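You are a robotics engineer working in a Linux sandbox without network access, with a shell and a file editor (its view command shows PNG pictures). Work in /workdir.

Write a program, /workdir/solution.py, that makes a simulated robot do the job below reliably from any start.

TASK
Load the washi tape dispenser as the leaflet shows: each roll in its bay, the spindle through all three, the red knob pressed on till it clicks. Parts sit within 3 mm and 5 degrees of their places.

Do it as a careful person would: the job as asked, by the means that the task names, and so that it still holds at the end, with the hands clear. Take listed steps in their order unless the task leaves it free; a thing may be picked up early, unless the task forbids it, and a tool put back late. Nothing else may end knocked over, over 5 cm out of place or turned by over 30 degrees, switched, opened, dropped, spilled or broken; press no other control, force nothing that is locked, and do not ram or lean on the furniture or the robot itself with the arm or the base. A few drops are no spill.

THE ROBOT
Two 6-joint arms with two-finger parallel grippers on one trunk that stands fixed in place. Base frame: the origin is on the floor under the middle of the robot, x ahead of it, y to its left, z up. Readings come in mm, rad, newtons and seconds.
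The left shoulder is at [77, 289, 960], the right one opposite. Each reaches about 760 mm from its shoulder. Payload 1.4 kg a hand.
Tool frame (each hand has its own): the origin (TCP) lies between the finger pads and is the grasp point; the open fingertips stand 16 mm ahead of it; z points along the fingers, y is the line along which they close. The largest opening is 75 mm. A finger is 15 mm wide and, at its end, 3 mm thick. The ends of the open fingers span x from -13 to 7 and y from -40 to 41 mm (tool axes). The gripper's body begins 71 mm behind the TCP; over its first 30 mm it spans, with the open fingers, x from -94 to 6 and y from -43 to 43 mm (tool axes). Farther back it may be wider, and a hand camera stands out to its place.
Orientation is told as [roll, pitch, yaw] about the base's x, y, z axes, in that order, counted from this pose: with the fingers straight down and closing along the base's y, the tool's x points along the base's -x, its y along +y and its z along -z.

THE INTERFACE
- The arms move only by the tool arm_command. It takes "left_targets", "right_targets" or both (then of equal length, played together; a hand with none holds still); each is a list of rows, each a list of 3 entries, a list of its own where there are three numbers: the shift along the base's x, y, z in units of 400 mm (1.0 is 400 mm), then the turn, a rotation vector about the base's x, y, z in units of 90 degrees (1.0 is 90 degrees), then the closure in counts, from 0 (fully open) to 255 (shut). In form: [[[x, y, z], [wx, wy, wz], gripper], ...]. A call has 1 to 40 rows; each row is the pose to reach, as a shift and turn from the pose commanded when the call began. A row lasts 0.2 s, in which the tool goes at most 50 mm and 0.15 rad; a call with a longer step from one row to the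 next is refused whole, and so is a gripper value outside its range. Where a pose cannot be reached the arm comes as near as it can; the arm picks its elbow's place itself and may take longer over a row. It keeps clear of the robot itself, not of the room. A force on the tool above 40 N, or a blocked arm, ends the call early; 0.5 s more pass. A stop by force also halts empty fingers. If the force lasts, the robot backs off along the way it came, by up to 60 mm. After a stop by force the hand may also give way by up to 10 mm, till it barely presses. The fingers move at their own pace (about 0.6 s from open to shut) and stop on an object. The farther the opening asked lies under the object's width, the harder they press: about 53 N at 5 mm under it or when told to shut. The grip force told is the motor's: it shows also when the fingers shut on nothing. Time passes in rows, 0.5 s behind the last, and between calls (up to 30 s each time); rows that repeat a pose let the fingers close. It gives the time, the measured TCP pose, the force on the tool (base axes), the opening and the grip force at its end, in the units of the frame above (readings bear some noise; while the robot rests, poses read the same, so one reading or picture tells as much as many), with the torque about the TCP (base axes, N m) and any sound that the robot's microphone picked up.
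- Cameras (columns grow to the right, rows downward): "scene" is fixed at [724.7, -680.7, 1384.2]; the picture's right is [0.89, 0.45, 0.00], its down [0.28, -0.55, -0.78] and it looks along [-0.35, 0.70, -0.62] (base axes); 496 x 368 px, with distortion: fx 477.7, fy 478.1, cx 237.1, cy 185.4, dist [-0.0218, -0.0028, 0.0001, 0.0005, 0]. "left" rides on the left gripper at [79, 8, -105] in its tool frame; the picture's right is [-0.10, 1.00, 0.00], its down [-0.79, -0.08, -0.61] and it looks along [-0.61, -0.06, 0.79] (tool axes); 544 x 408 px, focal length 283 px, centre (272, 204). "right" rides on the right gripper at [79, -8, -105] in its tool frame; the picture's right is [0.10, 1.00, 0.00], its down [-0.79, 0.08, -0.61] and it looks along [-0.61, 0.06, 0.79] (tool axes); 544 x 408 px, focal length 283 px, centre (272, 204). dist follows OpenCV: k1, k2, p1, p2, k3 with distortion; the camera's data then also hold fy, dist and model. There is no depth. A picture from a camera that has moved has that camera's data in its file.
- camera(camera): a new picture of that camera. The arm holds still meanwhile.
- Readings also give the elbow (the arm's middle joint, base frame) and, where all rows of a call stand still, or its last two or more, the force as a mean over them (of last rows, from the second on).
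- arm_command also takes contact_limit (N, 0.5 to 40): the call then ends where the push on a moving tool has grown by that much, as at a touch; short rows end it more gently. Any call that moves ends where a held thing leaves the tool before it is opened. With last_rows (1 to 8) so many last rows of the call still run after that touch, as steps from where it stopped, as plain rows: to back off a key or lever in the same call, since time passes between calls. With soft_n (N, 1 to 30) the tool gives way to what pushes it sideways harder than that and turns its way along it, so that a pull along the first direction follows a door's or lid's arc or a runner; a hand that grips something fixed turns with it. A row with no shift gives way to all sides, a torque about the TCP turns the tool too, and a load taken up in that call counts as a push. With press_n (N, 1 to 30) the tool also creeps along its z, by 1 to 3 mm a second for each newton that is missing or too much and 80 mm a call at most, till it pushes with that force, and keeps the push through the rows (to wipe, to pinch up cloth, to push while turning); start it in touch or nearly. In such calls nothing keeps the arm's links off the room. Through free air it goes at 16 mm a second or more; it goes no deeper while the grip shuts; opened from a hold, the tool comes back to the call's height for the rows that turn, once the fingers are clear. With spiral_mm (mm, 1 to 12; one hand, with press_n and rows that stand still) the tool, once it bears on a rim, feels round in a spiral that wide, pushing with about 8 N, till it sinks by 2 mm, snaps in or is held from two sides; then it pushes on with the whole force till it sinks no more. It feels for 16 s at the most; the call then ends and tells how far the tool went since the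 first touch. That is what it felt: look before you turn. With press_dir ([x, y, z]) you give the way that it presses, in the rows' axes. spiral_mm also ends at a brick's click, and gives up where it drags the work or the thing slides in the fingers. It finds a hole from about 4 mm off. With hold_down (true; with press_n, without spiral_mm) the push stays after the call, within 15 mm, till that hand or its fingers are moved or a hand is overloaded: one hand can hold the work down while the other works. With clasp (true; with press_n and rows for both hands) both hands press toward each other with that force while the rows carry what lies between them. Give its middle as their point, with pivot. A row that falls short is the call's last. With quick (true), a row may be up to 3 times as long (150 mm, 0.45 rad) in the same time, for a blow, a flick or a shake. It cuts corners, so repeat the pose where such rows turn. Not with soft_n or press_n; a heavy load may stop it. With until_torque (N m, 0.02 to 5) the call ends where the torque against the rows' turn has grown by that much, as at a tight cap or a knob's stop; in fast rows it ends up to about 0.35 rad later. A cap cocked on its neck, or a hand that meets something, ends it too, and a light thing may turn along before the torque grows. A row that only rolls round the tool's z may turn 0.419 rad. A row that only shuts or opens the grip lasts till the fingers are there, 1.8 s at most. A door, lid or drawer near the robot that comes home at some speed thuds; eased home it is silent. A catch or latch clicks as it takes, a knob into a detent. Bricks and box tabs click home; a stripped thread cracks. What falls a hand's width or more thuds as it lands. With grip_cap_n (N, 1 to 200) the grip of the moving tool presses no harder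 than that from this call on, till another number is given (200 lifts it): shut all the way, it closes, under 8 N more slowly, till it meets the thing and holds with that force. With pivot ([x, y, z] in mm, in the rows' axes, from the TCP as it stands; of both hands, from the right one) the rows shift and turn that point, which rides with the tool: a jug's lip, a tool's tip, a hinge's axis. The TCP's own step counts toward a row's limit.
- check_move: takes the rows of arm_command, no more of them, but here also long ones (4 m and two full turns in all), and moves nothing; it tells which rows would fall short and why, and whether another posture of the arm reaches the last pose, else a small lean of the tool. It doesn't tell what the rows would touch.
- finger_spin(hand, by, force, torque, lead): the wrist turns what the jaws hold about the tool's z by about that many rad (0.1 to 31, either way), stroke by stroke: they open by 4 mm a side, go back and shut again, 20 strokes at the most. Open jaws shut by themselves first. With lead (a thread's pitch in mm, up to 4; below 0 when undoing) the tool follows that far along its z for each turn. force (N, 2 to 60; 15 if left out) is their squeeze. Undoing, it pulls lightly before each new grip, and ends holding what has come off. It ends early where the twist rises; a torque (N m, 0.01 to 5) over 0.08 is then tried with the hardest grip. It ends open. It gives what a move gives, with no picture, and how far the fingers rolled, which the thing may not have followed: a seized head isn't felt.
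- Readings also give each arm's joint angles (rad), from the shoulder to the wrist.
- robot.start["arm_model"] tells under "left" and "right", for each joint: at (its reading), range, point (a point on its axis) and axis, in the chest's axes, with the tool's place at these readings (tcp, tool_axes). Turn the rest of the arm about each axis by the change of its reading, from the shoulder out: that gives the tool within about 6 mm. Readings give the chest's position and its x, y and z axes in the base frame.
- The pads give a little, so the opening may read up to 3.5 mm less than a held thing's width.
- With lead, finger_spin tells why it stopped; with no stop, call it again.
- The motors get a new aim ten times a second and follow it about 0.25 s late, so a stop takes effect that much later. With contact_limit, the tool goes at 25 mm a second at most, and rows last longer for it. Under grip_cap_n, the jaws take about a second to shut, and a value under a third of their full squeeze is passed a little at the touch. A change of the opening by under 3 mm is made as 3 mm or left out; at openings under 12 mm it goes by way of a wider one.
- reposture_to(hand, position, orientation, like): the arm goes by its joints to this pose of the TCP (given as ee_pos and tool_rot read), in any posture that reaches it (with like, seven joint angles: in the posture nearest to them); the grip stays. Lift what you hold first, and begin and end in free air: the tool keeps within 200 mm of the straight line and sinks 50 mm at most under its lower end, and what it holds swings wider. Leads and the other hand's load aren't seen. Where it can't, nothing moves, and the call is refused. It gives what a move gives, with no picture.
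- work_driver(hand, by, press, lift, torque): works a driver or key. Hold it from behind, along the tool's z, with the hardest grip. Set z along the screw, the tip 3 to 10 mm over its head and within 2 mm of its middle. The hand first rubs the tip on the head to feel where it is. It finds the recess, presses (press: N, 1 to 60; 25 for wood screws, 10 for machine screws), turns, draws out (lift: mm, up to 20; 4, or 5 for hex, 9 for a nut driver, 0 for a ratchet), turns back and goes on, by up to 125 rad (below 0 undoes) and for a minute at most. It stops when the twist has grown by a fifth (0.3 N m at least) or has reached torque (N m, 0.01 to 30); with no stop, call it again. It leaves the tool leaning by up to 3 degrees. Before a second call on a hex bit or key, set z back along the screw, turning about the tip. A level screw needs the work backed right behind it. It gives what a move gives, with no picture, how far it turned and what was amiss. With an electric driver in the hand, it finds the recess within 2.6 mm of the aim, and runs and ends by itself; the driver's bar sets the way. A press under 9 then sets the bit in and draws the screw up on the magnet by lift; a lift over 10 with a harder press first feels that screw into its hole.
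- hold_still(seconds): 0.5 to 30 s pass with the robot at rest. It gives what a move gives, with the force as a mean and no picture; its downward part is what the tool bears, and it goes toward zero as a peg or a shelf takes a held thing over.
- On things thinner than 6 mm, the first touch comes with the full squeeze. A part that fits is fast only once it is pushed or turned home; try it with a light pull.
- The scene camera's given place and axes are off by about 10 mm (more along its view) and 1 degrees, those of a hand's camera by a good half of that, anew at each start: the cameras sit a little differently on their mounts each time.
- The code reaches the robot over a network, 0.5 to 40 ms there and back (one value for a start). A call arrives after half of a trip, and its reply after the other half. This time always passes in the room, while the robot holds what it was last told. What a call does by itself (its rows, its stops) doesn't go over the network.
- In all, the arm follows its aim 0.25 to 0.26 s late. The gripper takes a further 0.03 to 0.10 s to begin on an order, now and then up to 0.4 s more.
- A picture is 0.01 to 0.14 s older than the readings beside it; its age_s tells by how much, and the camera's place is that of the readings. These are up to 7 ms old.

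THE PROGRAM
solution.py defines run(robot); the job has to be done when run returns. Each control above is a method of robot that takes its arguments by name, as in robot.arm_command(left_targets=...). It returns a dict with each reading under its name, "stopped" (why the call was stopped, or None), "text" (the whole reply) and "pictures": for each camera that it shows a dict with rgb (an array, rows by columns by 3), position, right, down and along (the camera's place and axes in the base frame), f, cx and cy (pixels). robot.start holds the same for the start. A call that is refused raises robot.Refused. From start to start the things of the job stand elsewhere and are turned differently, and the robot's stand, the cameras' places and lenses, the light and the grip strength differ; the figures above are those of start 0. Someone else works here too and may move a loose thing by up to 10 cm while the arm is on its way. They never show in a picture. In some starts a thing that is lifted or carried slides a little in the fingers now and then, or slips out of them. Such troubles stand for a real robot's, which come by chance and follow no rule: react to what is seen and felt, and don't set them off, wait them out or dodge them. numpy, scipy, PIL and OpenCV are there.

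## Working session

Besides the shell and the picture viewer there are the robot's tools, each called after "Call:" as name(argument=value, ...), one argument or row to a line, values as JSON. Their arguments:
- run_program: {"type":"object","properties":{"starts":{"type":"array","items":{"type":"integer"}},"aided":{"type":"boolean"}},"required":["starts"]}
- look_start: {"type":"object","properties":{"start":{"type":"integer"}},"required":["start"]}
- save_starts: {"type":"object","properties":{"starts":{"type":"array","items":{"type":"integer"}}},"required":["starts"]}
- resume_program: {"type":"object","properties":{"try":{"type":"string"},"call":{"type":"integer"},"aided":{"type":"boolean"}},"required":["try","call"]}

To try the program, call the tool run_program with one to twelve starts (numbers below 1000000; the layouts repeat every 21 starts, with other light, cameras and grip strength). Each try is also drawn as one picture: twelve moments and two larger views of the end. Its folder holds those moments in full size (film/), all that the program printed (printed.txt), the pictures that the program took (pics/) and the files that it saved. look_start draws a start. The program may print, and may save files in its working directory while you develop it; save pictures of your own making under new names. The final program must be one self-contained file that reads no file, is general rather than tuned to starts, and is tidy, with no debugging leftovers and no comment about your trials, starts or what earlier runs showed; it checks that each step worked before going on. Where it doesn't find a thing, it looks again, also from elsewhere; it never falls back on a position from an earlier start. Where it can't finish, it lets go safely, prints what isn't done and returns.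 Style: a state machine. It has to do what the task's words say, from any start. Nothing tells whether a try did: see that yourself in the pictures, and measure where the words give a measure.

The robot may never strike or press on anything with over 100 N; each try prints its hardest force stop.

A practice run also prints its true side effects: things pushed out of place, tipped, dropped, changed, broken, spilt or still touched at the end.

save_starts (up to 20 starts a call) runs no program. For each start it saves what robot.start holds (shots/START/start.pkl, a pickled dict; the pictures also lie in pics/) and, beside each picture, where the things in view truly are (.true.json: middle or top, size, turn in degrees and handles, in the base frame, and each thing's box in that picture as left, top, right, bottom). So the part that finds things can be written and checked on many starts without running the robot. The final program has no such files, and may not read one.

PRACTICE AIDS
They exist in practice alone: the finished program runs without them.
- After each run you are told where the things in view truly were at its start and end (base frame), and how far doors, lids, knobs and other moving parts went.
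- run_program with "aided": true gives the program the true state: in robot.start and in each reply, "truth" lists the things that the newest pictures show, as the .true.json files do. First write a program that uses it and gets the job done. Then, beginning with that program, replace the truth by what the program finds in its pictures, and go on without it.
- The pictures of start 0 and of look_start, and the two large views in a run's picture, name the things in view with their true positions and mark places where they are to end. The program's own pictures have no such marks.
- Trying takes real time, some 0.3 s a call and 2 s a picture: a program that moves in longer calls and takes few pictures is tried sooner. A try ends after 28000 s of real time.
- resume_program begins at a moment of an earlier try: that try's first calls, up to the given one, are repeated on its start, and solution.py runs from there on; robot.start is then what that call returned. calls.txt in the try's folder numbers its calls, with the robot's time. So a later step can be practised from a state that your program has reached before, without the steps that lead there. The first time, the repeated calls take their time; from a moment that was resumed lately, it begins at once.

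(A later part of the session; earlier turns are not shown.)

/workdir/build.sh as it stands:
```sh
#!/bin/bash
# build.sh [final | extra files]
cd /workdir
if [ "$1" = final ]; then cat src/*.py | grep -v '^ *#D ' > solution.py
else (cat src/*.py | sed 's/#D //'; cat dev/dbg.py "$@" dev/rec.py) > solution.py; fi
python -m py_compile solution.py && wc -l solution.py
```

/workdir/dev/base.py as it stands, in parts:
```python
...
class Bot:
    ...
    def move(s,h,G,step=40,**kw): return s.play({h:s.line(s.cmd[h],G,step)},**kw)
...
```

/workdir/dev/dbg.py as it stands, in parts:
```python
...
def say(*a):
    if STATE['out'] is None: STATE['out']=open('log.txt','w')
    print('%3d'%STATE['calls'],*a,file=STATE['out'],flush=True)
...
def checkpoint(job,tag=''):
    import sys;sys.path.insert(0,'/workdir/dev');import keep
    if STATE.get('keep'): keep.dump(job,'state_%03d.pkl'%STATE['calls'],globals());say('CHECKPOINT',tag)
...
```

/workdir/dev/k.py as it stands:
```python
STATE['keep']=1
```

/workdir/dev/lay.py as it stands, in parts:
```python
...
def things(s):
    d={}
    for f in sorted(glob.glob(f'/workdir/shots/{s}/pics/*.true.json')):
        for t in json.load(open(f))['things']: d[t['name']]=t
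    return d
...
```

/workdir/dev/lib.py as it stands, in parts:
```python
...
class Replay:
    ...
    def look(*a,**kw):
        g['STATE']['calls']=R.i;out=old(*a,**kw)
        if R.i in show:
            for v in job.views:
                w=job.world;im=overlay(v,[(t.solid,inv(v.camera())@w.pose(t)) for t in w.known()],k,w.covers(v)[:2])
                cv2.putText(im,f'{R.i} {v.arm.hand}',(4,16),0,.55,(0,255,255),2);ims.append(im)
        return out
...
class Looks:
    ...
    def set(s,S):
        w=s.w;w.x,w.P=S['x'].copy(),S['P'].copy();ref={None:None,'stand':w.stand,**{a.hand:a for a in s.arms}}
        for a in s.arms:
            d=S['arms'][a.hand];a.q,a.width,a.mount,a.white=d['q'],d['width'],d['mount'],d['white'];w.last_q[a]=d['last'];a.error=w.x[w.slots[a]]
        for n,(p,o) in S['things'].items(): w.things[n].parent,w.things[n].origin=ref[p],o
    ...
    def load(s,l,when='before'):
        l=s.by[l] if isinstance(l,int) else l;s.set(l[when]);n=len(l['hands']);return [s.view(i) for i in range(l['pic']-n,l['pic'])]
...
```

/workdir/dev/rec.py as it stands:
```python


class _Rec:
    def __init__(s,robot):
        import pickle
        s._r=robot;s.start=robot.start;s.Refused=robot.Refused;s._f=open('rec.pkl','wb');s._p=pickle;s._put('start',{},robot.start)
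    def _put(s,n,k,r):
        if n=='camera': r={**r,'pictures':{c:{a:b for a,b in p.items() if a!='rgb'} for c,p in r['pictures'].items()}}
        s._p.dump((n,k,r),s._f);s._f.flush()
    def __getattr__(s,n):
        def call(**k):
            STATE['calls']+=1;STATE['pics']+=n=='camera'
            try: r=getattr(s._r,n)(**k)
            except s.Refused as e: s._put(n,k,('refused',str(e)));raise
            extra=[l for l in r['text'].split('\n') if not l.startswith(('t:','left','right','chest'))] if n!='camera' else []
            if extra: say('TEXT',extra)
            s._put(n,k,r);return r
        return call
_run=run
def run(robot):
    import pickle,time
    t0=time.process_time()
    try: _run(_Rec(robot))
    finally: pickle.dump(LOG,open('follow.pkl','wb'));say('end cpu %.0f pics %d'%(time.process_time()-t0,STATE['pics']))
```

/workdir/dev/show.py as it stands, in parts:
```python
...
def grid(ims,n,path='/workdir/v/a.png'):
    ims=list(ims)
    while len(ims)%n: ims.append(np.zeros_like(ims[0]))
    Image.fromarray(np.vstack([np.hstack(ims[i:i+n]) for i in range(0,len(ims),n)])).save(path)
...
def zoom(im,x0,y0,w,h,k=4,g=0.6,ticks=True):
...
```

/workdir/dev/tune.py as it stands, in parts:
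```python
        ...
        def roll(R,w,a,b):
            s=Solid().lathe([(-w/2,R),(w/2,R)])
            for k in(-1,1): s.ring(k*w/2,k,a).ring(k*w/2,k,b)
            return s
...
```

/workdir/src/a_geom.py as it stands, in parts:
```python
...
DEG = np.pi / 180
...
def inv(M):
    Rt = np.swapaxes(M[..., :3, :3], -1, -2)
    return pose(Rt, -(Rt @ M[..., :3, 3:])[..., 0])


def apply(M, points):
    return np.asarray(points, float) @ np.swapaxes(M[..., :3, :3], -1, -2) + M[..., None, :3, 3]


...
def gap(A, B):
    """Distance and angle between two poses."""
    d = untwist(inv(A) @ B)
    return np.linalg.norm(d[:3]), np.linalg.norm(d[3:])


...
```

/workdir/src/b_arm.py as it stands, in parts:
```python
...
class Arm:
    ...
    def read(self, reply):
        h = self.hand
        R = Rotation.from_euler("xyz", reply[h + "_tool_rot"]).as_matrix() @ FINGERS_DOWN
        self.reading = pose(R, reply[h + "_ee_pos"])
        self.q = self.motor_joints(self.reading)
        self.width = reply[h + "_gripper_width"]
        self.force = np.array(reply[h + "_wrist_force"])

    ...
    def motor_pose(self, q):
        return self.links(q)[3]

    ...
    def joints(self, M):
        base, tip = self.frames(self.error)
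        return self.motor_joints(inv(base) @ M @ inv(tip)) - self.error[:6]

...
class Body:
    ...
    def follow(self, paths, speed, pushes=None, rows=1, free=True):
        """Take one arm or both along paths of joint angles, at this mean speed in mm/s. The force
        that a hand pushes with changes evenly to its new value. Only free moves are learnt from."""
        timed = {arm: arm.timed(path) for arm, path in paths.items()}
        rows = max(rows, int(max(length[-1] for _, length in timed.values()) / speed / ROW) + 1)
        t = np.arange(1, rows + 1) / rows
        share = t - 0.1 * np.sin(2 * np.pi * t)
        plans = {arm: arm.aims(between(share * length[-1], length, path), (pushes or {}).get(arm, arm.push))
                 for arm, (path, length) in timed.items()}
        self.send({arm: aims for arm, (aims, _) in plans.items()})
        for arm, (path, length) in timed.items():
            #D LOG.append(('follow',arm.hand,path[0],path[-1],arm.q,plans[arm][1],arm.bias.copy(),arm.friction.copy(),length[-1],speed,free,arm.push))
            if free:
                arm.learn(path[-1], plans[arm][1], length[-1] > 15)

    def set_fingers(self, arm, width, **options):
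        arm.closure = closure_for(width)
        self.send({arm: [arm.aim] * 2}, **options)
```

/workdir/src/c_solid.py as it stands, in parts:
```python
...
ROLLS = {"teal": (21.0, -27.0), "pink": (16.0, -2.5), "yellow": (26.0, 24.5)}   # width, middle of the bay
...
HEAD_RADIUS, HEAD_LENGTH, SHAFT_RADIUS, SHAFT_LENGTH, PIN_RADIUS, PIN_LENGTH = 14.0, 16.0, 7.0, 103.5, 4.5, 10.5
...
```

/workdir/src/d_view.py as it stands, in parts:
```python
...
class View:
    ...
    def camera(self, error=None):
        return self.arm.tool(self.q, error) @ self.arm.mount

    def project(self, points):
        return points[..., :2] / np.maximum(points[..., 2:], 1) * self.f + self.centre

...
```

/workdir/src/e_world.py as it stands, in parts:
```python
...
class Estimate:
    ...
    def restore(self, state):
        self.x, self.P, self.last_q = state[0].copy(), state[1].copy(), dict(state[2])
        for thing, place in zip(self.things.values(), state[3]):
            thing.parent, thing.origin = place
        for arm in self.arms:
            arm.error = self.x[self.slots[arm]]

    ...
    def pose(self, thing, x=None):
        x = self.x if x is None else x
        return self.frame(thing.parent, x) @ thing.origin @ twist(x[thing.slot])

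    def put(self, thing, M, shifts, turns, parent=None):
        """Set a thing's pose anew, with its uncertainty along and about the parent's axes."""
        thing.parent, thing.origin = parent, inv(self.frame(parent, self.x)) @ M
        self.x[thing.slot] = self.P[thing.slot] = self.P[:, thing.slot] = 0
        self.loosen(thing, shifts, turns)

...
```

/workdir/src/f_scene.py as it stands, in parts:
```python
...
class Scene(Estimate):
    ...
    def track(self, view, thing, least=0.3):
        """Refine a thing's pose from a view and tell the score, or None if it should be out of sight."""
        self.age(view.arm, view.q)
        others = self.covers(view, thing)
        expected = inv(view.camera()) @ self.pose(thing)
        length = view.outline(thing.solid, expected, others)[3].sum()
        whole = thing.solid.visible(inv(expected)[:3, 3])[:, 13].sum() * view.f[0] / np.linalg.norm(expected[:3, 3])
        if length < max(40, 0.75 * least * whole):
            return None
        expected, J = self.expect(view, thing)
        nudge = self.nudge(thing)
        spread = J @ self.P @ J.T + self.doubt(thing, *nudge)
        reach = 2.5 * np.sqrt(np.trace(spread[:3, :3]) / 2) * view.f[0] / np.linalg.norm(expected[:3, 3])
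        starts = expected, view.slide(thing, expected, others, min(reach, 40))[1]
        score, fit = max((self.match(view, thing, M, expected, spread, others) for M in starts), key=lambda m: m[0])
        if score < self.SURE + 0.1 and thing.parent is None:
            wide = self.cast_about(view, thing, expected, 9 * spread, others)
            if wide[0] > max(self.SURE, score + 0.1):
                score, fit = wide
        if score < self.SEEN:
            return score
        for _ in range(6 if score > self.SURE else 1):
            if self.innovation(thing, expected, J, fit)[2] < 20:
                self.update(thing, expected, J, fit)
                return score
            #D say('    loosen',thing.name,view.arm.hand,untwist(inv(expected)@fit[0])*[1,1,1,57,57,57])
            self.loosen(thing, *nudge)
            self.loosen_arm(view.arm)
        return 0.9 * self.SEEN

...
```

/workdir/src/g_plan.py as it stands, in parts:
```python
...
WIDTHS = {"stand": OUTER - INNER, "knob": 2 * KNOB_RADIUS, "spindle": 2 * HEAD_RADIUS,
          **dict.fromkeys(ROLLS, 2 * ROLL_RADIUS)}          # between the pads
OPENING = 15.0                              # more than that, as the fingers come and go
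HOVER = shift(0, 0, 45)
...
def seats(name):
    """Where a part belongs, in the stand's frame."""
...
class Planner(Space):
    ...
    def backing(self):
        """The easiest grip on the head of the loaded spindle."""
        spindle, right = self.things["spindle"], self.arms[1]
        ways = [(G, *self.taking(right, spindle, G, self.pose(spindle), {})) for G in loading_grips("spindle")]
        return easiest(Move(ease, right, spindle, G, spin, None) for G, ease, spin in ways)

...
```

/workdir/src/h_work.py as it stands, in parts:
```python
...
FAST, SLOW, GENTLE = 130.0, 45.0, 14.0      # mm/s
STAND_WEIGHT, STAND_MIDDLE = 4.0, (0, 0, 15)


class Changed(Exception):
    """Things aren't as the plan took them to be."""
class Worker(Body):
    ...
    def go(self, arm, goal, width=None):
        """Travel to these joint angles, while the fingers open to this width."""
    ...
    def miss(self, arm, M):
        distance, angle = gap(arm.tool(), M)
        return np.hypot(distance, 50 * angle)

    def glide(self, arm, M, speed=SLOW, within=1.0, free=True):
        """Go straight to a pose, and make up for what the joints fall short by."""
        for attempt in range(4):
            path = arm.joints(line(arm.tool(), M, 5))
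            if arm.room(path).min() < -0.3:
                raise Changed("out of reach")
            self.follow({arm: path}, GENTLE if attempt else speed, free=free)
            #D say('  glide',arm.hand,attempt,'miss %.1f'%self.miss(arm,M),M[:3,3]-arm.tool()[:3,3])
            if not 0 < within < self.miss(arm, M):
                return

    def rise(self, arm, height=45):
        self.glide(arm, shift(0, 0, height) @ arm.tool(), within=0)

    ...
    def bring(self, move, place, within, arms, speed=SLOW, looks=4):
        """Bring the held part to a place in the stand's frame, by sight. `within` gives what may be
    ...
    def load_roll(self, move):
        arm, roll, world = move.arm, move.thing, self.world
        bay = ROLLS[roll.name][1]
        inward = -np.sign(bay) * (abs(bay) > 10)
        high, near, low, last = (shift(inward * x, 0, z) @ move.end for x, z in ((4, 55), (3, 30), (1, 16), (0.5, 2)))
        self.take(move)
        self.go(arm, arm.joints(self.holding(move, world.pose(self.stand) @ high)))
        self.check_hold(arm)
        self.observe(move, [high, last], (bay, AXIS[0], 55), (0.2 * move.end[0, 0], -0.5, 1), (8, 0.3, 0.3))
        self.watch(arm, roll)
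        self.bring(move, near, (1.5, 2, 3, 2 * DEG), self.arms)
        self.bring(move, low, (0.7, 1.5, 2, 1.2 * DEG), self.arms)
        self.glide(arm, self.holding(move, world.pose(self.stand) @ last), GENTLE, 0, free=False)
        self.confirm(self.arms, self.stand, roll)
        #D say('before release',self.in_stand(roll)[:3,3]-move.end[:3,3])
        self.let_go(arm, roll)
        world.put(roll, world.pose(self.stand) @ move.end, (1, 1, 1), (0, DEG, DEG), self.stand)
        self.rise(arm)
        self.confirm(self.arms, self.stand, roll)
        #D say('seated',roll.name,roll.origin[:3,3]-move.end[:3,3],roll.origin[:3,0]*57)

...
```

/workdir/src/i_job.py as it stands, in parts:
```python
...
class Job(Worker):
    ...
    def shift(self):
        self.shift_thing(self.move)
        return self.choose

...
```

View /workdir/runs/012_start18/film.png

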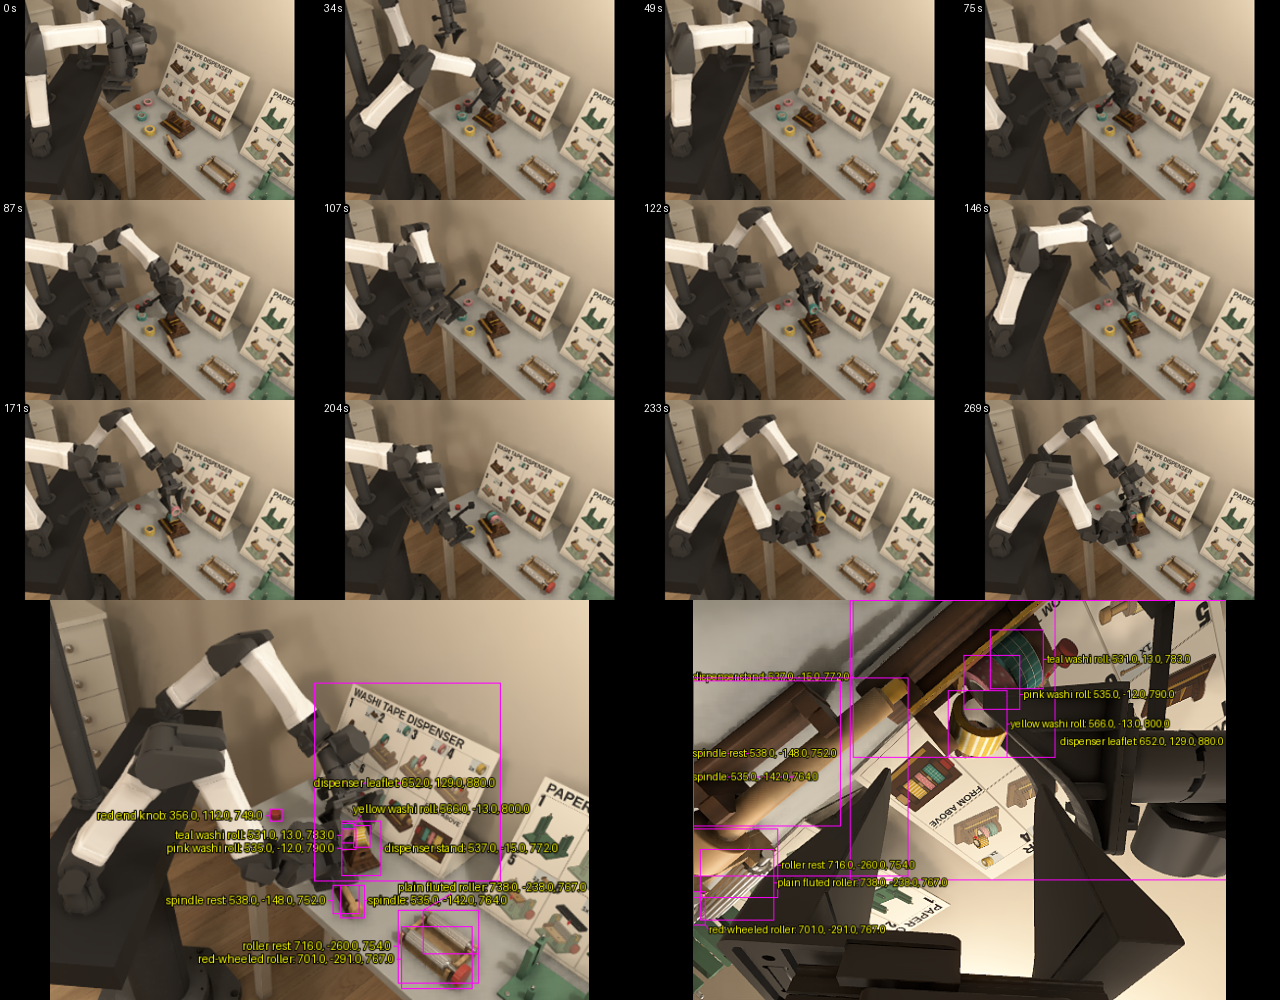

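```bash
cd /workdir && cat > dev/x1.py <<'E'
def run(robot):
    r=robot.check_move(left_targets=[[[0,0,-z/400],[0,0,0],255] for z in (5,10,15,20,30,50)]);print(r['text']);print({k:v for k,v in r.items() if k!='text'})
    r=robot.check_move(left_targets=[[[0,0,-30/400],[0,0,0],255]],right_targets=[[[-30/400,-30/400,0],[0,0,0],0]]);print(r['text'])
    r=robot.check_move(right_targets=[[[z/400,z/400,0],[0,0,0],0] for z in (5,10,15,20,30,50)]);print(r['text'])
E
cp dev/x1.py solution.py; sed -n 118,130p runs/012_start18/calls.txt | cut -c1-200
```

```text
118 203.9 s arm_command
119 203.9 s camera
120 205.1 s arm_command
121 207.4 s arm_command
122 207.4 s camera
123 214.5 s arm_command
124 219.2 s arm_command
125 219.2 s camera
126 219.2 s camera
127 221.7 s arm_command
128 224.0 s arm_command
129 226.3 s arm_command
130 228.6 s arm_command
```

Call:
resume_program(
  try="012_start18",
  call=124,
)

```text
start 18: the program ran to its end; ended at 219 s after 3 calls; force stops 0; side effects: washi yellow is still touched; picture: runs/013_start18/film.png
truly, at the start (base frame, mm): dispenser stand middle [554.0, -10.0, 772.0], turned -44.0 degrees; teal washi roll middle [384.0, 41.0, 750.0], turned -157.0 degrees; pink washi roll middle [403.0, 155.0, 748.0], turned -46.0 degrees; yellow washi roll middle [431.0, -56.0, 753.0], turned 168.0 degrees; spindle middle [535.0, -142.0, 764.0], turned -66.0 degrees; red end knob middle [356.0, 112.0, 749.0], turned -22.0 degrees; spindle rest middle [538.0, -148.0, 752.0], turned -66.0 degrees; dispenser leaflet middle [652.0, 129.0, 880.0], turned -45.0 degrees
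truly, at the end (base frame, mm): dispenser stand middle [537.0, -15.0, 772.0], turned -60.0 degrees; teal washi roll middle [531.0, 13.0, 783.0], turned -150.0 degrees; pink washi roll middle [544.0, -9.0, 783.0], turned 30.0 degrees; yellow washi roll middle [554.0, -27.0, 838.0], turned -148.0 degrees; spindle middle [535.0, -142.0, 764.0], turned -66.0 degrees; red end knob middle [356.0, 112.0, 749.0], turned -22.0 degrees; spindle rest middle [538.0, -148.0, 752.0], turned -66.0 degrees; dispenser leaflet middle [652.0, 129.0, 880.0], turned -45.0 degrees; roller rest middle [716.0, -260.0, 754.0], turned -45.0 degrees; plain fluted roller middle [738.0, -238.0, 767.0], turned 87.0 degrees; red-wheeled roller middle [701.0, -291.0, 767.0], turned 105.0 degrees; bearing block middle [797.0, -419.0, 752.0], turned -45.0 degrees
every row is in reach
{'stopped': None, 'every row is in reach': '', 'pictures': {}}
every row is in reach
every row is in reach
```

```bash
cd /workdir/dev && export OMP_NUM_THREADS=1 OPENBLAS_NUM_THREADS=1 && cat > /tmp/q.py <<'E'
import sys;sys.path.insert(0,'/workdir/dev')
from lib import *
for run,lo,hi in (('012_start18',122,133),('012_start4',128,147)):
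  L=Looks(run);w=L.w
  for l in L.L:
    if lo<=l['call']<=hi:
      for when in('before','after'):
        L.set(l[when]);M=inv(w.pose(w.stand))@w.pose(w.things['yellow']);print(l['call'],when,M[:3,3],M[:3,0]*57)
  L.set(l['after'])
  F=[f for f in pickle.load(open(f'/workdir/runs/{run}/follow.pkl','rb'))]
  for f in F[-26:-17]: print(f[1],'move',(f[3]-f[2])*1e3,'miss',(f[3]-f[4])*1e3,'bias',f[6]*1e3,'fr',f[7]*1e3)
E
python /tmp/q.py
```

```text
122 before [ -17.3 -113.2   56.6] [ -0.1   0.1 -57. ]
122 after [ -16.2 -113.1   56.8] [ -1.   -0.2 -57. ]
126 before [19.7 10.1 99.5] [57.   0.3 -0.1]
126 after [18.4  9.8 98.7] [57.   1.4 -0.3]
132 before [28.6 11.6 86.7] [56.9 -0.5  2.3]
132 after [29.6 10.3 87.7] [56.9 -0.4  2.3]
right move [ -194.5 -1410.2  1143.2   354.7   619.5 -1460.1] miss [ 0.6 -2.1  7.  -1.9  0.7 -3.9] bias [-0.5  0.9 -0.7 -2.  -1.2  0.8] fr [ 4.9 13.4 10.3  9.6  7.1  6.4]
left move [  592.4   345.1  -655.   1251.   1081.2 -1262. ] miss [-2.3 -0.7  3.1 -5.   3.  -3.1] bias [ 1.4 -1.3 -3.1 -1.   0.7  1.1] fr [ 5.6 15.8  7.4 10.3  7.7  5.4]
left move [  0.8  33.2  24.  -64.9   4.8  -1.2] miss [ 0.6 -0.4  3.8  2.4 -0.3  1.8] bias [ 0.7 -1.5 -2.1 -2.6  1.6  0.2] fr [ 5.4 15.7  7.1  9.8  8.   5.7]
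left move [ -0.2  51.3   4.1 -50.1  -0.5   0.3] miss [ 0.5  1.6 -1.  -2.4  1.5 -0.4] bias [ 0.8 -1.6 -1.  -1.8  1.5  0.7] fr [ 5.4 15.7  7.4  9.5  8.   5.5]
left move [ -0.1 -91.  -10.5 101.5  -0.   -0.1] miss [-0.9 -6.2  4.8  0.3 -0.9  1.3] bias [ 0.8 -1.1 -1.3 -2.6  2.   0.7] fr [ 5.4 15.9  7.3  9.8  7.8  5.5]
left move [ -550.5  -299.4   499.1 -1120.7 -1010.5  1287.2] miss [ 1.5  4.5 -0.4 -3.5 -1.5  1.8] bias [ 0.8 -3.   0.1 -2.5  2.   0.7] fr [ 5.4 16.5  6.8  9.8  7.8  5.5]
right move [  148.1   886.4   218.6 -2011.2  -512.9  1307.1] miss [ 1.4 -1.2 -9.5  4.4  0.5  2.7] bias [-0.4  0.3  1.4 -2.6 -1.  -0.4] fr [ 4.9 13.6 11.   9.4  7.2  6.8]
left move [ -0.9  67.5  -2.8 -63.6 -21.7 -14.8] miss [-0.6 16.1 -0.5 30.8 11.8 -3.9] bias [ 1.3 -1.6  0.  -3.5  1.5  1.2] fr [ 5.3 16.9  6.8 10.2  8.   5.7]
left move [-0.6 16.1 -0.5 30.8 11.8 -3.9] miss [-1.7 15.4  3.1 24.   9.6 -2.2] bias [ 1.1  3.2 -0.1  2.5  5.1  0.1] fr [ 5.3 18.5  6.9  8.2  6.8  6.1]
128 before [-104.5   41.8   12.5] [  0.  -0. -57.]
128 after [-104.6   41.8   12.5] [  0.1  -0.  -57. ]
133 before [-104.6   41.8   12.5] [  0.1  -0.  -57. ]
133 after [-104.6   41.8   12.5] [  0.1  -0.  -57. ]
136 before [-102.    41.1   59.3] [  0.7  -0.  -57. ]
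136 after [-102.3   40.9   59.5] [  1.4   0.8 -57. ]
140 before [19.7  6.  94.4] [57.  -0.3 -0.7]
140 after [17.3  4.8 91.6] [57.  -0.5  1.1]
146 before [30.   8.8 87. ] [56.9 -0.6  2.7]
146 after [30.6  8.7 87.8] [56.9 -0.5  2.6]
left move [ 0.5  0.6  0.7  7.5 -1.1  2.6] miss [ 0.7 -0.   1.7  5.  -1.7  1.7] bias [-1.3 -6.3  1.3 -2.1 -2.2  0.4] fr [ 5.6 18.1  8.7 10.7  8.9  3.9]
left move [ 0.7 -0.   1.7  5.  -1.7  1.7] miss [ 0.1 -1.   2.7  1.3 -2.7 -0.7] bias [-1.1 -6.3  1.8 -0.6 -2.7  0.9] fr [ 5.6 18.1  9.  11.7  9.3  4.2]
left move [  -1.1 -123.7   -8.5  131.5   -0.2   -1.2] miss [-0.1  6.7 -4.   8.8  2.9  3.2] bias [-1.1 -6.3  2.6 -0.2 -3.6  0.7] fr [ 5.6 18.1  9.6 11.9  9.6  4.1]
left move [-217.2  -28.1   -5.6 -750.7 -842.5 1753.8] miss [-2.8 -3.1 -3.6 -4.   1.8 -0.8] bias [-1.1 -4.3  1.4  2.5 -3.6  1.7] fr [ 5.6 17.4 10.  12.8  9.6  3.8]
right move [  214.4  1005.6    18.  -1832.5  -682.   1170.6] miss [-1.3 -6.7 -2.6 -0.6 -5.3 -0.1] bias [ 1.   4.1 -4.3 -0.3  0.1 -0.2] fr [ 4.7 16.4 10.2  8.2  7.4  5.7]
left move [  3.   59.3 -30.6 -12.   20.6 -11.4] miss [ 0.7 13.9  5.9 25.8 15.6 -5.4] bias [-1.9 -5.2  0.4  1.3 -3.   1.5] fr [ 5.3 17.1  9.6 13.2  9.4  3.7]
left move [ 0.7 13.9  5.9 25.8 15.6 -5.4] miss [-1.3 13.2  3.1 31.9 11.6 -5. ] bias [-1.7 -1.1  2.1  7.3  1.7 -0.2] fr [ 5.4 18.5  9.  11.2  9.6  4.2]
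left move [-1.3 13.2  3.1 31.9 11.6 -5. ] miss [-2.9 12.9  3.2 32.2 10.9 -4.9] bias [-2.1  2.9  3.1 13.3  5.2 -1.7] fr [ 5.3 19.8  9.3 13.2  9.6  4.7]
left move [-2.9 12.9  3.2 32.2 10.9 -4.9] miss [-1.7 12.4  3.7 31.9 11.8 -3.2] bias [-3.   6.8  4.  19.3  8.4 -3.1] fr [ 5.6 20.   9.7 15.2  9.6  5.2]
```

```bash
cd /workdir/dev && export OMP_NUM_THREADS=1 OPENBLAS_NUM_THREADS=1 && cat > /tmp/q.py <<'E'
import sys;sys.path.insert(0,'/workdir/dev')
from lib import *
ims=[]
for run,cs in (('012_start18',(126,132)),('012_start4',(140,146))):
  L=Looks(run);w=L.w
  for c in cs:
    v=L.load(c,'after')[-1];uv=v.project(apply(inv(v.camera())@w.pose(w.stand),[[15,9,70]]))[0].astype(int);print(v.arm.hand)
    ims.append(zoom(v.image.astype(np.uint8),max(0,uv[0]-70),max(0,uv[1]-60),140,120,4,.7,False))
grid(ims,2)
E
python /tmp/q.py;  grep -v ' pic ' ../runs/012_start4/log.txt | sed -n '/load yellow/,$p' | head -24
```

```text
right
right
right
right
122 == STATE load yellow left 1.0
122 CHECKPOINT load
122 go right 1 2.0
123 go left 2 1.5
127   glide left 0 miss 0.7 [-0.2  0.5  0.5]
129   glide left 0 miss 2.2 [-1.6  1.1 -0.9]
130   glide left 1 miss 2.1 [-1.6  1.  -0.9]
131   glide left 2 miss 1.9 [-1.5  0.7 -0.8]
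132   glide left 3 miss 1.2 [-1.   0.4 -0.6]
134 clasp yellow 46.8 [-0.6 -1.   0.6 -0.  -0.2  0.1]
135   glide left 0 miss 2.5 [-0.8  1.3 -1.9]
136 go left 3 1.0
137 go right 1 2.0
140     loosen yellow left [-1.1 -0.2 -0.7 -0.  -1.3  0. ]
141   glide left 0 miss 16.4 [ -5.3   5.9 -14.2]
142   glide left 1 miss 16.2 [ -5.1   6.3 -13.8]
143   glide left 2 miss 16.3 [ -4.7   7.  -13.7]
144   glide left 3 miss 16.1 [ -5.1   6.5 -13.6]
146 bring yellow [21.5  9.  73. ] off [ 9.1 -0.3 14.8  2.7] in hand [ 0.7 -0.5 -0.8 -0.3 -0.8 -0.2]
147   glide left 0 miss 16.8 [ -6.1   6.  -14.3]
148   glide left 1 miss 16.2 [ -6.3   5.8 -13.6]
149   glide left 2 miss 16.3 [ -6.4   5.8 -13.7]
150   glide left 3 miss 16.6 [ -6.    6.7 -13.8]
152 bring yellow [21.5  9.  73. ] off [ 9.4  0.2 14.6  2.9] in hand [ 0.7 -0.6 -0.8 -0.3 -0.8 -0.2]
```

View /workdir/v/a.png

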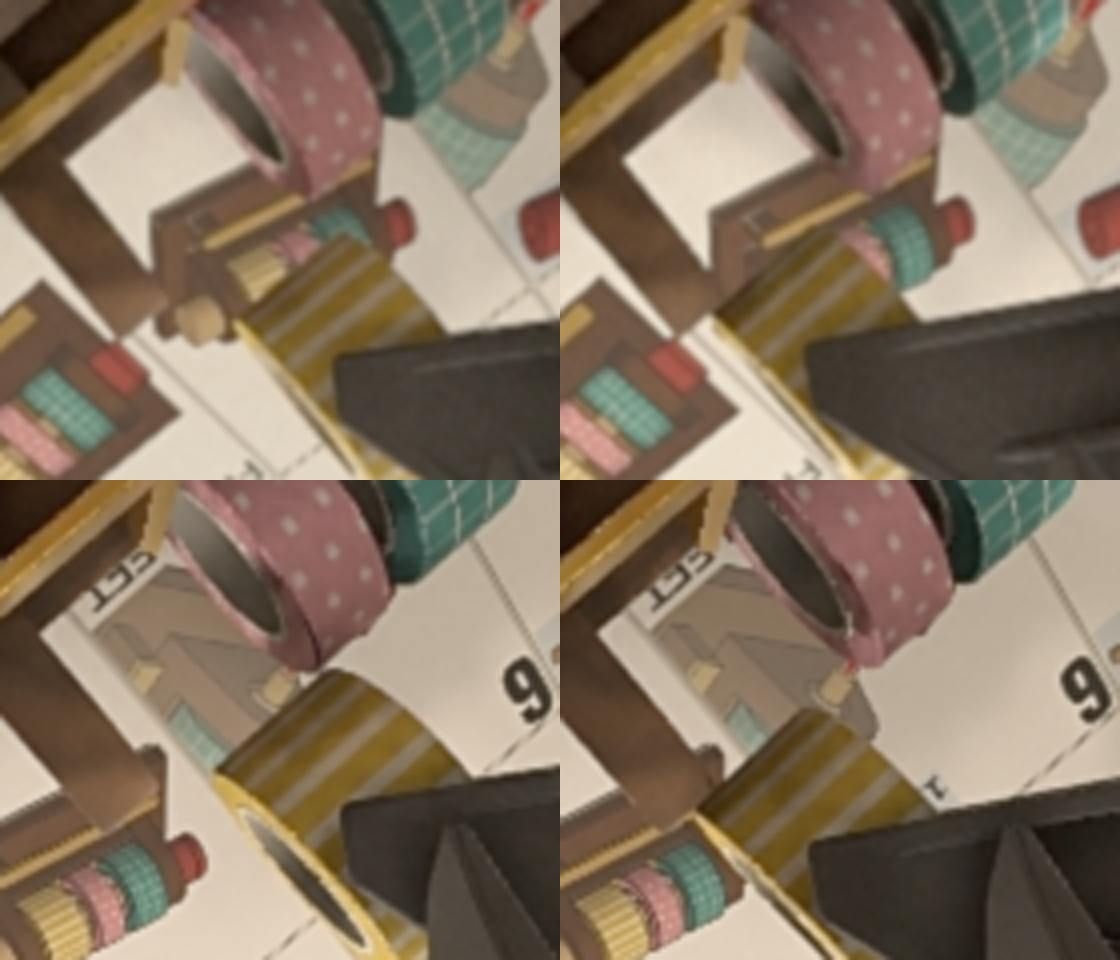

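```bash
cd /workdir && python - <<'E'
p='src/h_work.py';s=open(p).read()
s=s.replace('''            if not 0 < within < self.miss(arm, M):
                return
''','''            if not 0 < within < self.miss(arm, M):
                return
            if self.miss(arm, M) > (7 if attempt else 10):
                raise Changed("something is in the way")
''')
s=s.replace('''        bay = ROLLS[roll.name][1]
        inward = -np.sign(bay) * (abs(bay) > 10)
        high, near, low, last = (shift(inward * x, 0, z) @ move.end for x, z in ((4, 55), (3, 30), (1, 16), (0.5, 2)))
''','''        bay = ROLLS[roll.name][1]
        high, over, near, low, last = (shift(x, 0, z) @ move.end for x, z in zip(ENTRY[roll.name], (68, 55, 32, 16, 2)))
''')
s=s.replace('''        self.bring(move, near, (1.5, 2, 3, 2 * DEG), self.arms)
''','''        self.bring(move, over, (1.2, 3, 3, 2 * DEG), self.arms)
        self.bring(move, near, (2, 2, 3, 2 * DEG), self.arms)
''')
s=s.replace('''STAND_WEIGHT, STAND_MIDDLE = 4.0, (0, 0, 15)
''','''STAND_WEIGHT, STAND_MIDDLE = 4.0, (0, 0, 15)
# A roll comes down clear of its neighbours: its offset along the spindle's axis at each stage.
ENTRY = {"teal": (5, 5, 4, 1, 0.5), "pink": (2, 2, 1, 0, 0), "yellow": (-2.3, -2.3, -2.3, -1, -0.5)}
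''')
open(p,'w').write(s)
p='src/b_arm.py';s=open(p).read()
s=s.replace('''            if free:
                arm.learn''','''            if free and gap(arm.reading, arm.motor_pose(path[-1]))[0] < 7:
                arm.learn''')
open(p,'w').write(s)
E
./build.sh dev/k.py
```

```text
1775 solution.py
```

Call:
run_program(
  starts=[18,4],
  aided=true,
)

```text
start 18: the program crashed; ended at 333 s after 221 calls; force stops 0; side effects: washi knob is still touched; picture: runs/014_start18/film.png
truly, at the start (base frame, mm): dispenser stand middle [554.0, -10.0, 772.0], turned -44.0 degrees; teal washi roll middle [384.0, 41.0, 750.0], turned -157.0 degrees; pink washi roll middle [403.0, 155.0, 748.0], turned -46.0 degrees; yellow washi roll middle [431.0, -56.0, 753.0], turned 168.0 degrees; spindle middle [535.0, -142.0, 764.0], turned -66.0 degrees; red end knob middle [356.0, 112.0, 749.0], turned -22.0 degrees; spindle rest middle [538.0, -148.0, 752.0], turned -66.0 degrees; dispenser leaflet middle [652.0, 129.0, 880.0], turned -45.0 degrees
truly, at the end (base frame, mm): dispenser stand middle [540.0, -17.0, 772.0], turned -60.0 degrees; teal washi roll middle [534.0, 11.0, 783.0], turned -150.0 degrees; pink washi roll middle [546.0, -10.0, 783.0], turned 30.0 degrees; yellow washi roll middle [559.0, -33.0, 783.0], turned -150.0 degrees; spindle middle [554.0, -23.0, 783.0], turned 162.0 degrees; red end knob middle [507.0, 56.0, 783.0], turned 31.0 degrees; dispenser leaflet middle [652.0, 129.0, 880.0], turned -45.0 degrees; spindle rest middle [537.0, -148.0, 752.0], turned -65.0 degrees; plain fluted roller middle [738.0, -238.0, 767.0], turned 87.0 degrees; roller rest middle [716.0, -260.0, 754.0], turned -45.0 degrees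; red-wheeled roller middle [701.0, -291.0, 767.0], turned 105.0 degrees
the spindle isn't where it was expected
Traceback (most recent call last):
  File "solution.py", line 1774, in run
    try: _run(_Rec(robot))
         ~~~~^^^^^^^^^^^^^
  File "solution.py", line 1722, in run
    Job(robot).run()
    ~~~~~~~~~~~~~~^^
  File "solution.py", line 1715, in run
    state = state()
  File "solution.py", line 1703, in load
    return self.fit_knob(self.move)
           ~~~~~~~~~~~~~^^^^^^^^^^^
  File "solution.py", line 1615, in fit_knob
    backing = world.backing()
  File "solution.py", line 1286, in backing
    ways = [(G, *self.taking(right, spindle, G, self.pose(spindle), {})) for G in loading_grips("spindle")]
                                                ~~~~~~~~~^^^^^^^^^
  File "solution.py", line 729, in pose
    return self.frame(thing.parent, x) @ thing.origin @ twist(x[thing.slot])
           ~~~~~~~~~~~~~~~~~~~~~~~~~~~~^~~~~~~~~~~~~~
ValueError: matmul: Input operand 1 does not have enough dimensions (has 0, gufunc core with signature (n?,k),(k,m?)->(n?,m?) requires 1)

start 4: the program crashed; ended at 411 s after 272 calls; force stops 0; side effects: washi knob is still touched; picture: runs/014_start4/film.png
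truly, at the start (base frame, mm): dispenser stand middle [557.0, -25.0, 772.0], turned -58.0 degrees; teal washi roll middle [346.0, 5.0, 750.0], turned 155.0 degrees; pink washi roll middle [302.0, 69.0, 748.0], turned 50.0 degrees; yellow washi roll middle [466.0, 107.0, 753.0], turned -58.0 degrees; spindle middle [532.0, -171.0, 764.0], turned -49.0 degrees; red end knob middle [452.0, -65.0, 749.0], turned -117.0 degrees; spindle rest middle [536.0, -176.0, 752.0], turned -49.0 degrees; dispenser leaflet middle [659.0, 119.0, 880.0], turned -45.0 degrees; red-wheeled roller middle [701.0, -291.0, 767.0], turned 105.0 degrees; roller rest middle [716.0, -260.0, 754.0], turned -45.0 degrees; plain fluted roller middle [738.0, -238.0, 767.0], turned 87.0 degrees
truly, at the end (base frame, mm): dispenser stand middle [500.0, 0.0, 772.0], turned -50.0 degrees; teal washi roll middle [489.0, 28.0, 783.0], turned -140.0 degrees; pink washi roll middle [505.0, 8.0, 783.0], turned -141.0 degrees; yellow washi roll middle [522.0, -12.0, 783.0], turned 40.0 degrees; spindle middle [514.0, -2.0, 783.0], turned -140.0 degrees; red end knob middle [454.0, 68.0, 783.0], turned 39.0 degrees; dispenser leaflet middle [659.0, 119.0, 880.0], turned -45.0 degrees; spindle rest middle [536.0, -175.0, 752.0], turned -49.0 degrees; plain fluted roller middle [738.0, -238.0, 767.0], turned 87.0 degrees; roller rest middle [716.0, -260.0, 754.0], turned -45.0 degrees; red-wheeled roller middle [701.0, -291.0, 767.0], turned 105.0 degrees
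the spindle isn't where it was expected
Traceback (most recent call last):
  File "solution.py", line 1774, in run
    try: _run(_Rec(robot))
         ~~~~^^^^^^^^^^^^^
  File "solution.py", line 1722, in run
    Job(robot).run()
    ~~~~~~~~~~~~~~^^
  File "solution.py", line 1715, in run
    state = state()
  File "solution.py", line 1703, in load
    return self.fit_knob(self.move)
           ~~~~~~~~~~~~~^^^^^^^^^^^
  File "solution.py", line 1615, in fit_knob
    backing = world.backing()
  File "solution.py", line 1286, in backing
    ways = [(G, *self.taking(right, spindle, G, self.pose(spindle), {})) for G in loading_grips("spindle")]
                                                ~~~~~~~~~^^^^^^^^^
  File "solution.py", line 729, in pose
    return self.frame(thing.parent, x) @ thing.origin @ twist(x[thing.slot])
           ~~~~~~~~~~~~~~~~~~~~~~~~~~~~^~~~~~~~~~~~~~
ValueError: matmul: Input operand 1 does not have enough dimensions (has 0, gufunc core with signature (n?,k),(k,m?)->(n?,m?) requires 1)
```

```bash
cd /workdir; for r in 014_start18 014_start4; do sed -n '/load spindle/,/STATE search/p' runs/$r/log.txt | grep -v glide | awk '/ pic /{printf "%s:%s%s=%s ",$1,$4,substr($5,1,3),$6;next}{print}' | tail -18; tail -5 runs/$r/log.txt; done
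```

```text
147 == STATE load spindle right 2.1
147 CHECKPOINT load
147 go left 1 2.0
148 go right 1 1.9
151:rspi=0.68 151:lsta=0.58 151:ltea=0.55 151:lpin=0.45 151:lyel=0.34 151:lspi=0.69 151:lkno=0.72 154:rspi=0.66 159:rspi=0.47 160 clasp spindle 26.6 [ 0.4 -0.2 -0.7 -0.   0.   0.1]
162:rspi=0.59 162 go right 1 1.7
163 go left 1 2.0
166:rspi=0.58 166:lsta=0.51 166:ltea=0.66 166:lpin=0.70 166:lyel=0.57 166:lspi=0.70 169:lsta=0.52 169:lspi=0.62 169:rspi=0.60 169 bring spindle [180.5   9.   43. ] off [ 1.1 -1.3 -0.8  0.1] in hand [ 0.5  0.  -1.1  0.  -0.4 -0. ]
173:lsta=0.51 173:lspi=0.62 173:rspi=0.61 173 bring spindle [175.5   9.   43. ] off [-0.6 -0.1 -0.1  0.3] in hand [ 0.4  0.1 -1.   0.  -0.3 -0. ]
176:lsta=0.50 176:lspi=0.61 176:rspi=0.61 176 insert 89.0 [ 9.1 -0.8  1.9] [-57.    0.7  -0.9] [ 2.3 -1.2  0. ]
179:lsta=0.50 179:lspi=0.56 179:rsta=0.64 179:rspi=0.53 179 insert 55 [-1.2  0.1 -0.1] [-57.    0.2  -0.6] [-0.2 -1.3  0.1]
182:lsta=0.52 182:lspi=0.51 182:rsta=0.66 182:rspi=0.56 182 insert 28 [1.8 0.  1. ] [-57.   -0.   -0.7] [ 0.  -0.1  0.3]
185:lsta=0.51 185:rsta=0.58 185 == STATE search
221     pic 102 r stand 0.59 
221     pic 102 r knob 0.54 
221 bring knob [-80.5   9.   43. ] off [ 0.5  0.3 -0.8  0.2] in hand [ 0.1  0.8  2.  -0.1  0.7 -0.1]
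221 CHECKPOINT knob before pin
221 end cpu 63 pics 102
201 == STATE load spindle right 2.1
201 CHECKPOINT load
201 go left 1 2.0
202 go right 2 2.0
205:rspi=0.75 205:lsta=0.77 205:ltea=0.88 205:lpin=0.80 205:lyel=0.66 205:lspi=0.76 205:lkno=0.90 207:rspi=0.77 209:rspi=0.74 210 clasp spindle 26.5 [-0.3 -0.1 -0.2  0.3 -0.1 -0.6]
212:rspi=0.66 212 go right 1 1.9
213 go left 1 2.0
216:rspi=0.68 216:lsta=0.66 216:ltea=0.82 216:lpin=0.79 216:lyel=0.78 216:lspi=0.73 216:lkno=0.81 219:lsta=0.66 219:lspi=0.74 219:rspi=0.70 219 bring spindle [180.5   9.   43. ] off [ 0.6 -0.5 -1.8  0.1] in hand [-0.3 -0.3 -0.3  0.   0.3  0. ]
225:lsta=0.65 225:lspi=0.75 225:rspi=0.69 225 bring spindle [175.5   9.   43. ] off [0.8 0.9 0.1 0.2] in hand [-0.3 -0.3 -0.3  0.   0.3  0. ]
228:lsta=0.66 228:lspi=0.70 228:rspi=0.69 228 insert 89.0 [ 8.6 -0.6  2.1] [-57.    0.4  -1.2] [ 0.5 -1.5 -0.1]
231:lsta=0.67 231:lspi=0.65 231:rsta=0.76 231:rspi=0.69 231 insert 55 [2.  0.4 0.8] [-57.   -0.   -0.8] [ 2.3  0.5 -0.4]
234:lsta=0.68 234:lspi=0.59 234:rsta=0.75 234:rspi=0.63 234 insert 28 [ 0.4 -0.8  0.8] [-57.   -0.1  -0.3] [-1.4 -0.6 -0.3]
237:lsta=0.69 237:rsta=0.67 237 == STATE search
272     pic 111 r stand 0.65 
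272     pic 111 r knob 0.67 
272 bring knob [-80.5   9.   43. ] off [-0.8  0.2 -0.4  0.5] in hand [ 1.3 -0.7  0.  -0.2 -1.4 -0.2]
272 CHECKPOINT knob before pin
272 end cpu 70 pics 111
```

```bash
cd /workdir && python - <<'E'
p='src/f_scene.py';s=open(p).read()
s=s.replace('''        if length < max(40, 0.75 * least * whole):
''','''        if length < max(40, 0 if thing.name == "spindle" and thing.parent else 0.75 * least * whole):
''')
open(p,'w').write(s)
E
cat > dev/x2.py <<'E'
def run(robot):
    job=restore(robot,'014_start18',221);STATE['calls']=0;w=job.world;left,right=job.arms;move=job.move;spindle=w.things['spindle']
    w.put(spindle,w.pose(w.stand)@shift(10,0,0)@seats('spindle')[0],(3,.4,.4),(0,.3*DEG,.3*DEG),w.stand)
    def short(by): return move.end @ shift(-PIN_LENGTH - by, 0, 0)
    job.look(job.arms,[w.stand,spindle]);say(spindle.origin[:3,3])
    b=w.backing();say('backing',b.ease,b.grip,b.spin)
    job.go(right, right.joints(HOVER @ w.pose(spindle) @ b.spin @ b.grip), WIDTHS["spindle"] + OPENING)
    job.look([right],[w.stand,spindle]);say(spindle.origin[:3,3])
    job.glide(right, w.pose(spindle) @ b.spin @ b.grip)
    job.look([right],[w.stand,spindle]);say(spindle.origin[:3,3])
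    job.glide(right, w.pose(spindle) @ b.spin @ b.grip)
    job.set_fingers(right, 0);say(right.width)
    job.glide(right, w.pose(w.stand) @ shift(-1,0,0) @ seats('spindle')[0] @ b.spin @ b.grip,GENTLE,0,free=False)
    w.put(spindle,w.pose(w.stand)@seats('spindle')[0],(2,.4,.4),(0,.3*DEG,.3*DEG),w.stand)
    job.look(job.arms,[w.stand,spindle]);say(spindle.origin[:3,3])
    job.bring(move, short(2), (1.5, 0.6, 0.6, 1.2 * DEG), [left])
    job.look(job.arms,[w.stand,spindle,move.thing])
    checkpoint(job,'both hold')
E
./build.sh dev/k.py dev/x2.py
```

```text
1793 solution.py
```

Call:
resume_program(
  try="014_start18",
  call=221,
)

```text
start 18: the program ran to its end; ended at 365 s after 30 calls; force stops 0; side effects: washi spindle is still touched; washi knob is still touched; picture: runs/015_start18/film.png
truly, at the start (base frame, mm): dispenser stand middle [554.0, -10.0, 772.0], turned -44.0 degrees; teal washi roll middle [384.0, 41.0, 750.0], turned -157.0 degrees; pink washi roll middle [403.0, 155.0, 748.0], turned -46.0 degrees; yellow washi roll middle [431.0, -56.0, 753.0], turned 168.0 degrees; spindle middle [535.0, -142.0, 764.0], turned -66.0 degrees; red end knob middle [356.0, 112.0, 749.0], turned -22.0 degrees; spindle rest middle [538.0, -148.0, 752.0], turned -66.0 degrees; dispenser leaflet middle [652.0, 129.0, 880.0], turned -45.0 degrees
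truly, at the end (base frame, mm): dispenser stand middle [546.0, -18.0, 772.0], turned -52.0 degrees; teal washi roll middle [536.0, 9.0, 783.0], turned -142.0 degrees; pink washi roll middle [552.0, -10.0, 783.0], turned 38.0 degrees; yellow washi roll middle [568.0, -31.0, 783.0], turned -142.0 degrees; spindle middle [561.0, -22.0, 783.0], turned -145.0 degrees; red end knob middle [507.0, 45.0, 784.0], turned 39.0 degrees; spindle rest middle [537.0, -148.0, 752.0], turned -65.0 degrees; dispenser leaflet middle [652.0, 129.0, 880.0], turned -45.0 degrees; plain fluted roller middle [738.0, -238.0, 767.0], turned 87.0 degrees; roller rest middle [716.0, -260.0, 754.0], turned -45.0 degrees; red-wheeled roller middle [701.0, -291.0, 767.0], turned 105.0 degrees
```

```bash
cd /workdir; cat runs/015_start18/log.txt | cut -c1-200; cd dev; export OMP_NUM_THREADS=1; python - <<'E'
from lib import *
L=Looks('015_start18');cs=[l['call'] for l in L.L];print(cs);grid(L.ims([cs[1],cs[2],cs[3],cs[-1]]),3)
E
```

```text
  2     pic 2 l stand 0.34 LOW
  2     pic 2 r stand 0.59 
  2 [68.5  9.  43. ]
  2 backing 2.105 [[ 1.  -0.   0.2 -3.7]
 [-0.  -1.  -0.   0. ]
 [ 0.2  0.  -1.   7.8]
 [ 0.   0.   0.   1. ]] [[ 1.   0.   0.   0. ]
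 [ 0.   0.6  0.8  0. ]
 [ 0.  -0.8  0.6  0. ]
 [ 0.   0.   0.   1. ]]
  2 go right 1 2.0
  4     loosen stand right [ 3.7 -0.2  0.5  0.3 -0.   2. ]
  4     pic 3 r stand 0.53 
  4     pic 3 r spindle 0.44 LOW
  4 [68.5  8.8 43.1]
  5   glide right 0 miss 2.0 [-1.9 -0.5  0.3]
  6   glide right 1 miss 1.6 [-1.2 -0.7  0.8]
  7   glide right 2 miss 0.8 [-0.2 -0.7  0.3]
  8     loosen stand right [ 0.   5.5 -0.1  0.3  0.4  6.4]
  8     pic 4 r stand 0.59 
  8     pic 4 r spindle 0.49 LOW
  8 [68.9  8.7 42.9]
  9   glide right 0 miss 2.1 [ 0.  -0.4 -2.1]
 10   glide right 1 miss 1.0 [ 0.4 -0.9 -0.3]
 11 26.6
 12   glide right 0 miss 8.0 [-4.8  6.3 -0.5]
 14     pic 6 l stand 0.29 LOW
 14     pic 6 r stand 0.57 
 14     pic 6 r spindle 0.17 LOW
 14 [58.5  9.  43. ]
 15   glide left 0 miss 4.0 [ 2.  -1.1  3.2]
 16   glide left 1 miss 4.1 [ 2.6 -0.7  3.1]
 17   glide left 2 miss 1.1 [-0.6  0.1 -0.8]
 18   glide left 3 miss 0.5 [ 0.1  0.4 -0.3]
 19     pic 7 l stand 0.33 LOW
 19     pic 7 l knob 0.71 
 19 bring knob [-74.5   9.   43. ] off [-4.2 -3.6 -0.1  0.5] in hand [ 0.   0.8  2.1 -0.1  0.7 -0.1]
 20   glide left 0 miss 1.0 [-0.3  0.7 -0.5]
 21   glide left 1 miss 1.5 [-0.6  1.  -0.9]
 22   glide left 2 miss 1.7 [1.1 0.9 1. ]
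 23   glide left 3 miss 1.1 [ 0.4 -0.2  1. ]
 24     pic 8 l stand 0.32 LOW
 24     pic 8 l knob 0.63 
 24 bring knob [-74.5   9.   43. ] off [-0.8 -1.4 -0.9  0.1] in hand [ 0.   0.8  2.1 -0.1  0.6 -0.1]
 25   glide left 0 miss 1.7 [-1.1  0.5 -1.1]
 26   glide left 1 miss 1.4 [-0.6  1.  -0.8]
 27   glide left 2 miss 0.5 [ 0.1 -0.1  0.3]
 28     pic 9 l stand 0.31 LOW
 28     pic 9 l knob 0.60 
 28 bring knob [-74.5   9.   43. ] off [-0.1 -0.5 -0.3  0.2] in hand [ 0.   0.8  2.1 -0.1  0.6 -0.1]
 30     pic 11 l stand 0.32 LOW
 30     loosen knob left [-3.  -0.4  0.7 -0.   0.5  0.2]
 30     pic 11 l knob 0.63 
 30     pic 11 r stand 0.58 
 30     pic 11 r spindle 0.15 LOW
 30 CHECKPOINT both hold
 30 end cpu 4 pics 11Traceback (most recent call last):
  File "<stdin>", line 2, in <module>
  File "/workdir/dev/lib.py", line 93, in __init__
    s.arms=[Arm(s.P.start,h) for h in HANDS];s.w=Planner(s.arms);s.by={l['call']:l for l in s.L}
            ~~~^^^^^^^^^^^^^
  File "/workdir/src/b_arm.py", line 49, in __init__
    self.mount = self.given_mount = inv(self.reading) @ picture_pose(start["pictures"][hand])
                                                                     ~~~~~~~~~~~~~~~~~^^^^^^
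KeyError: 'left'
```

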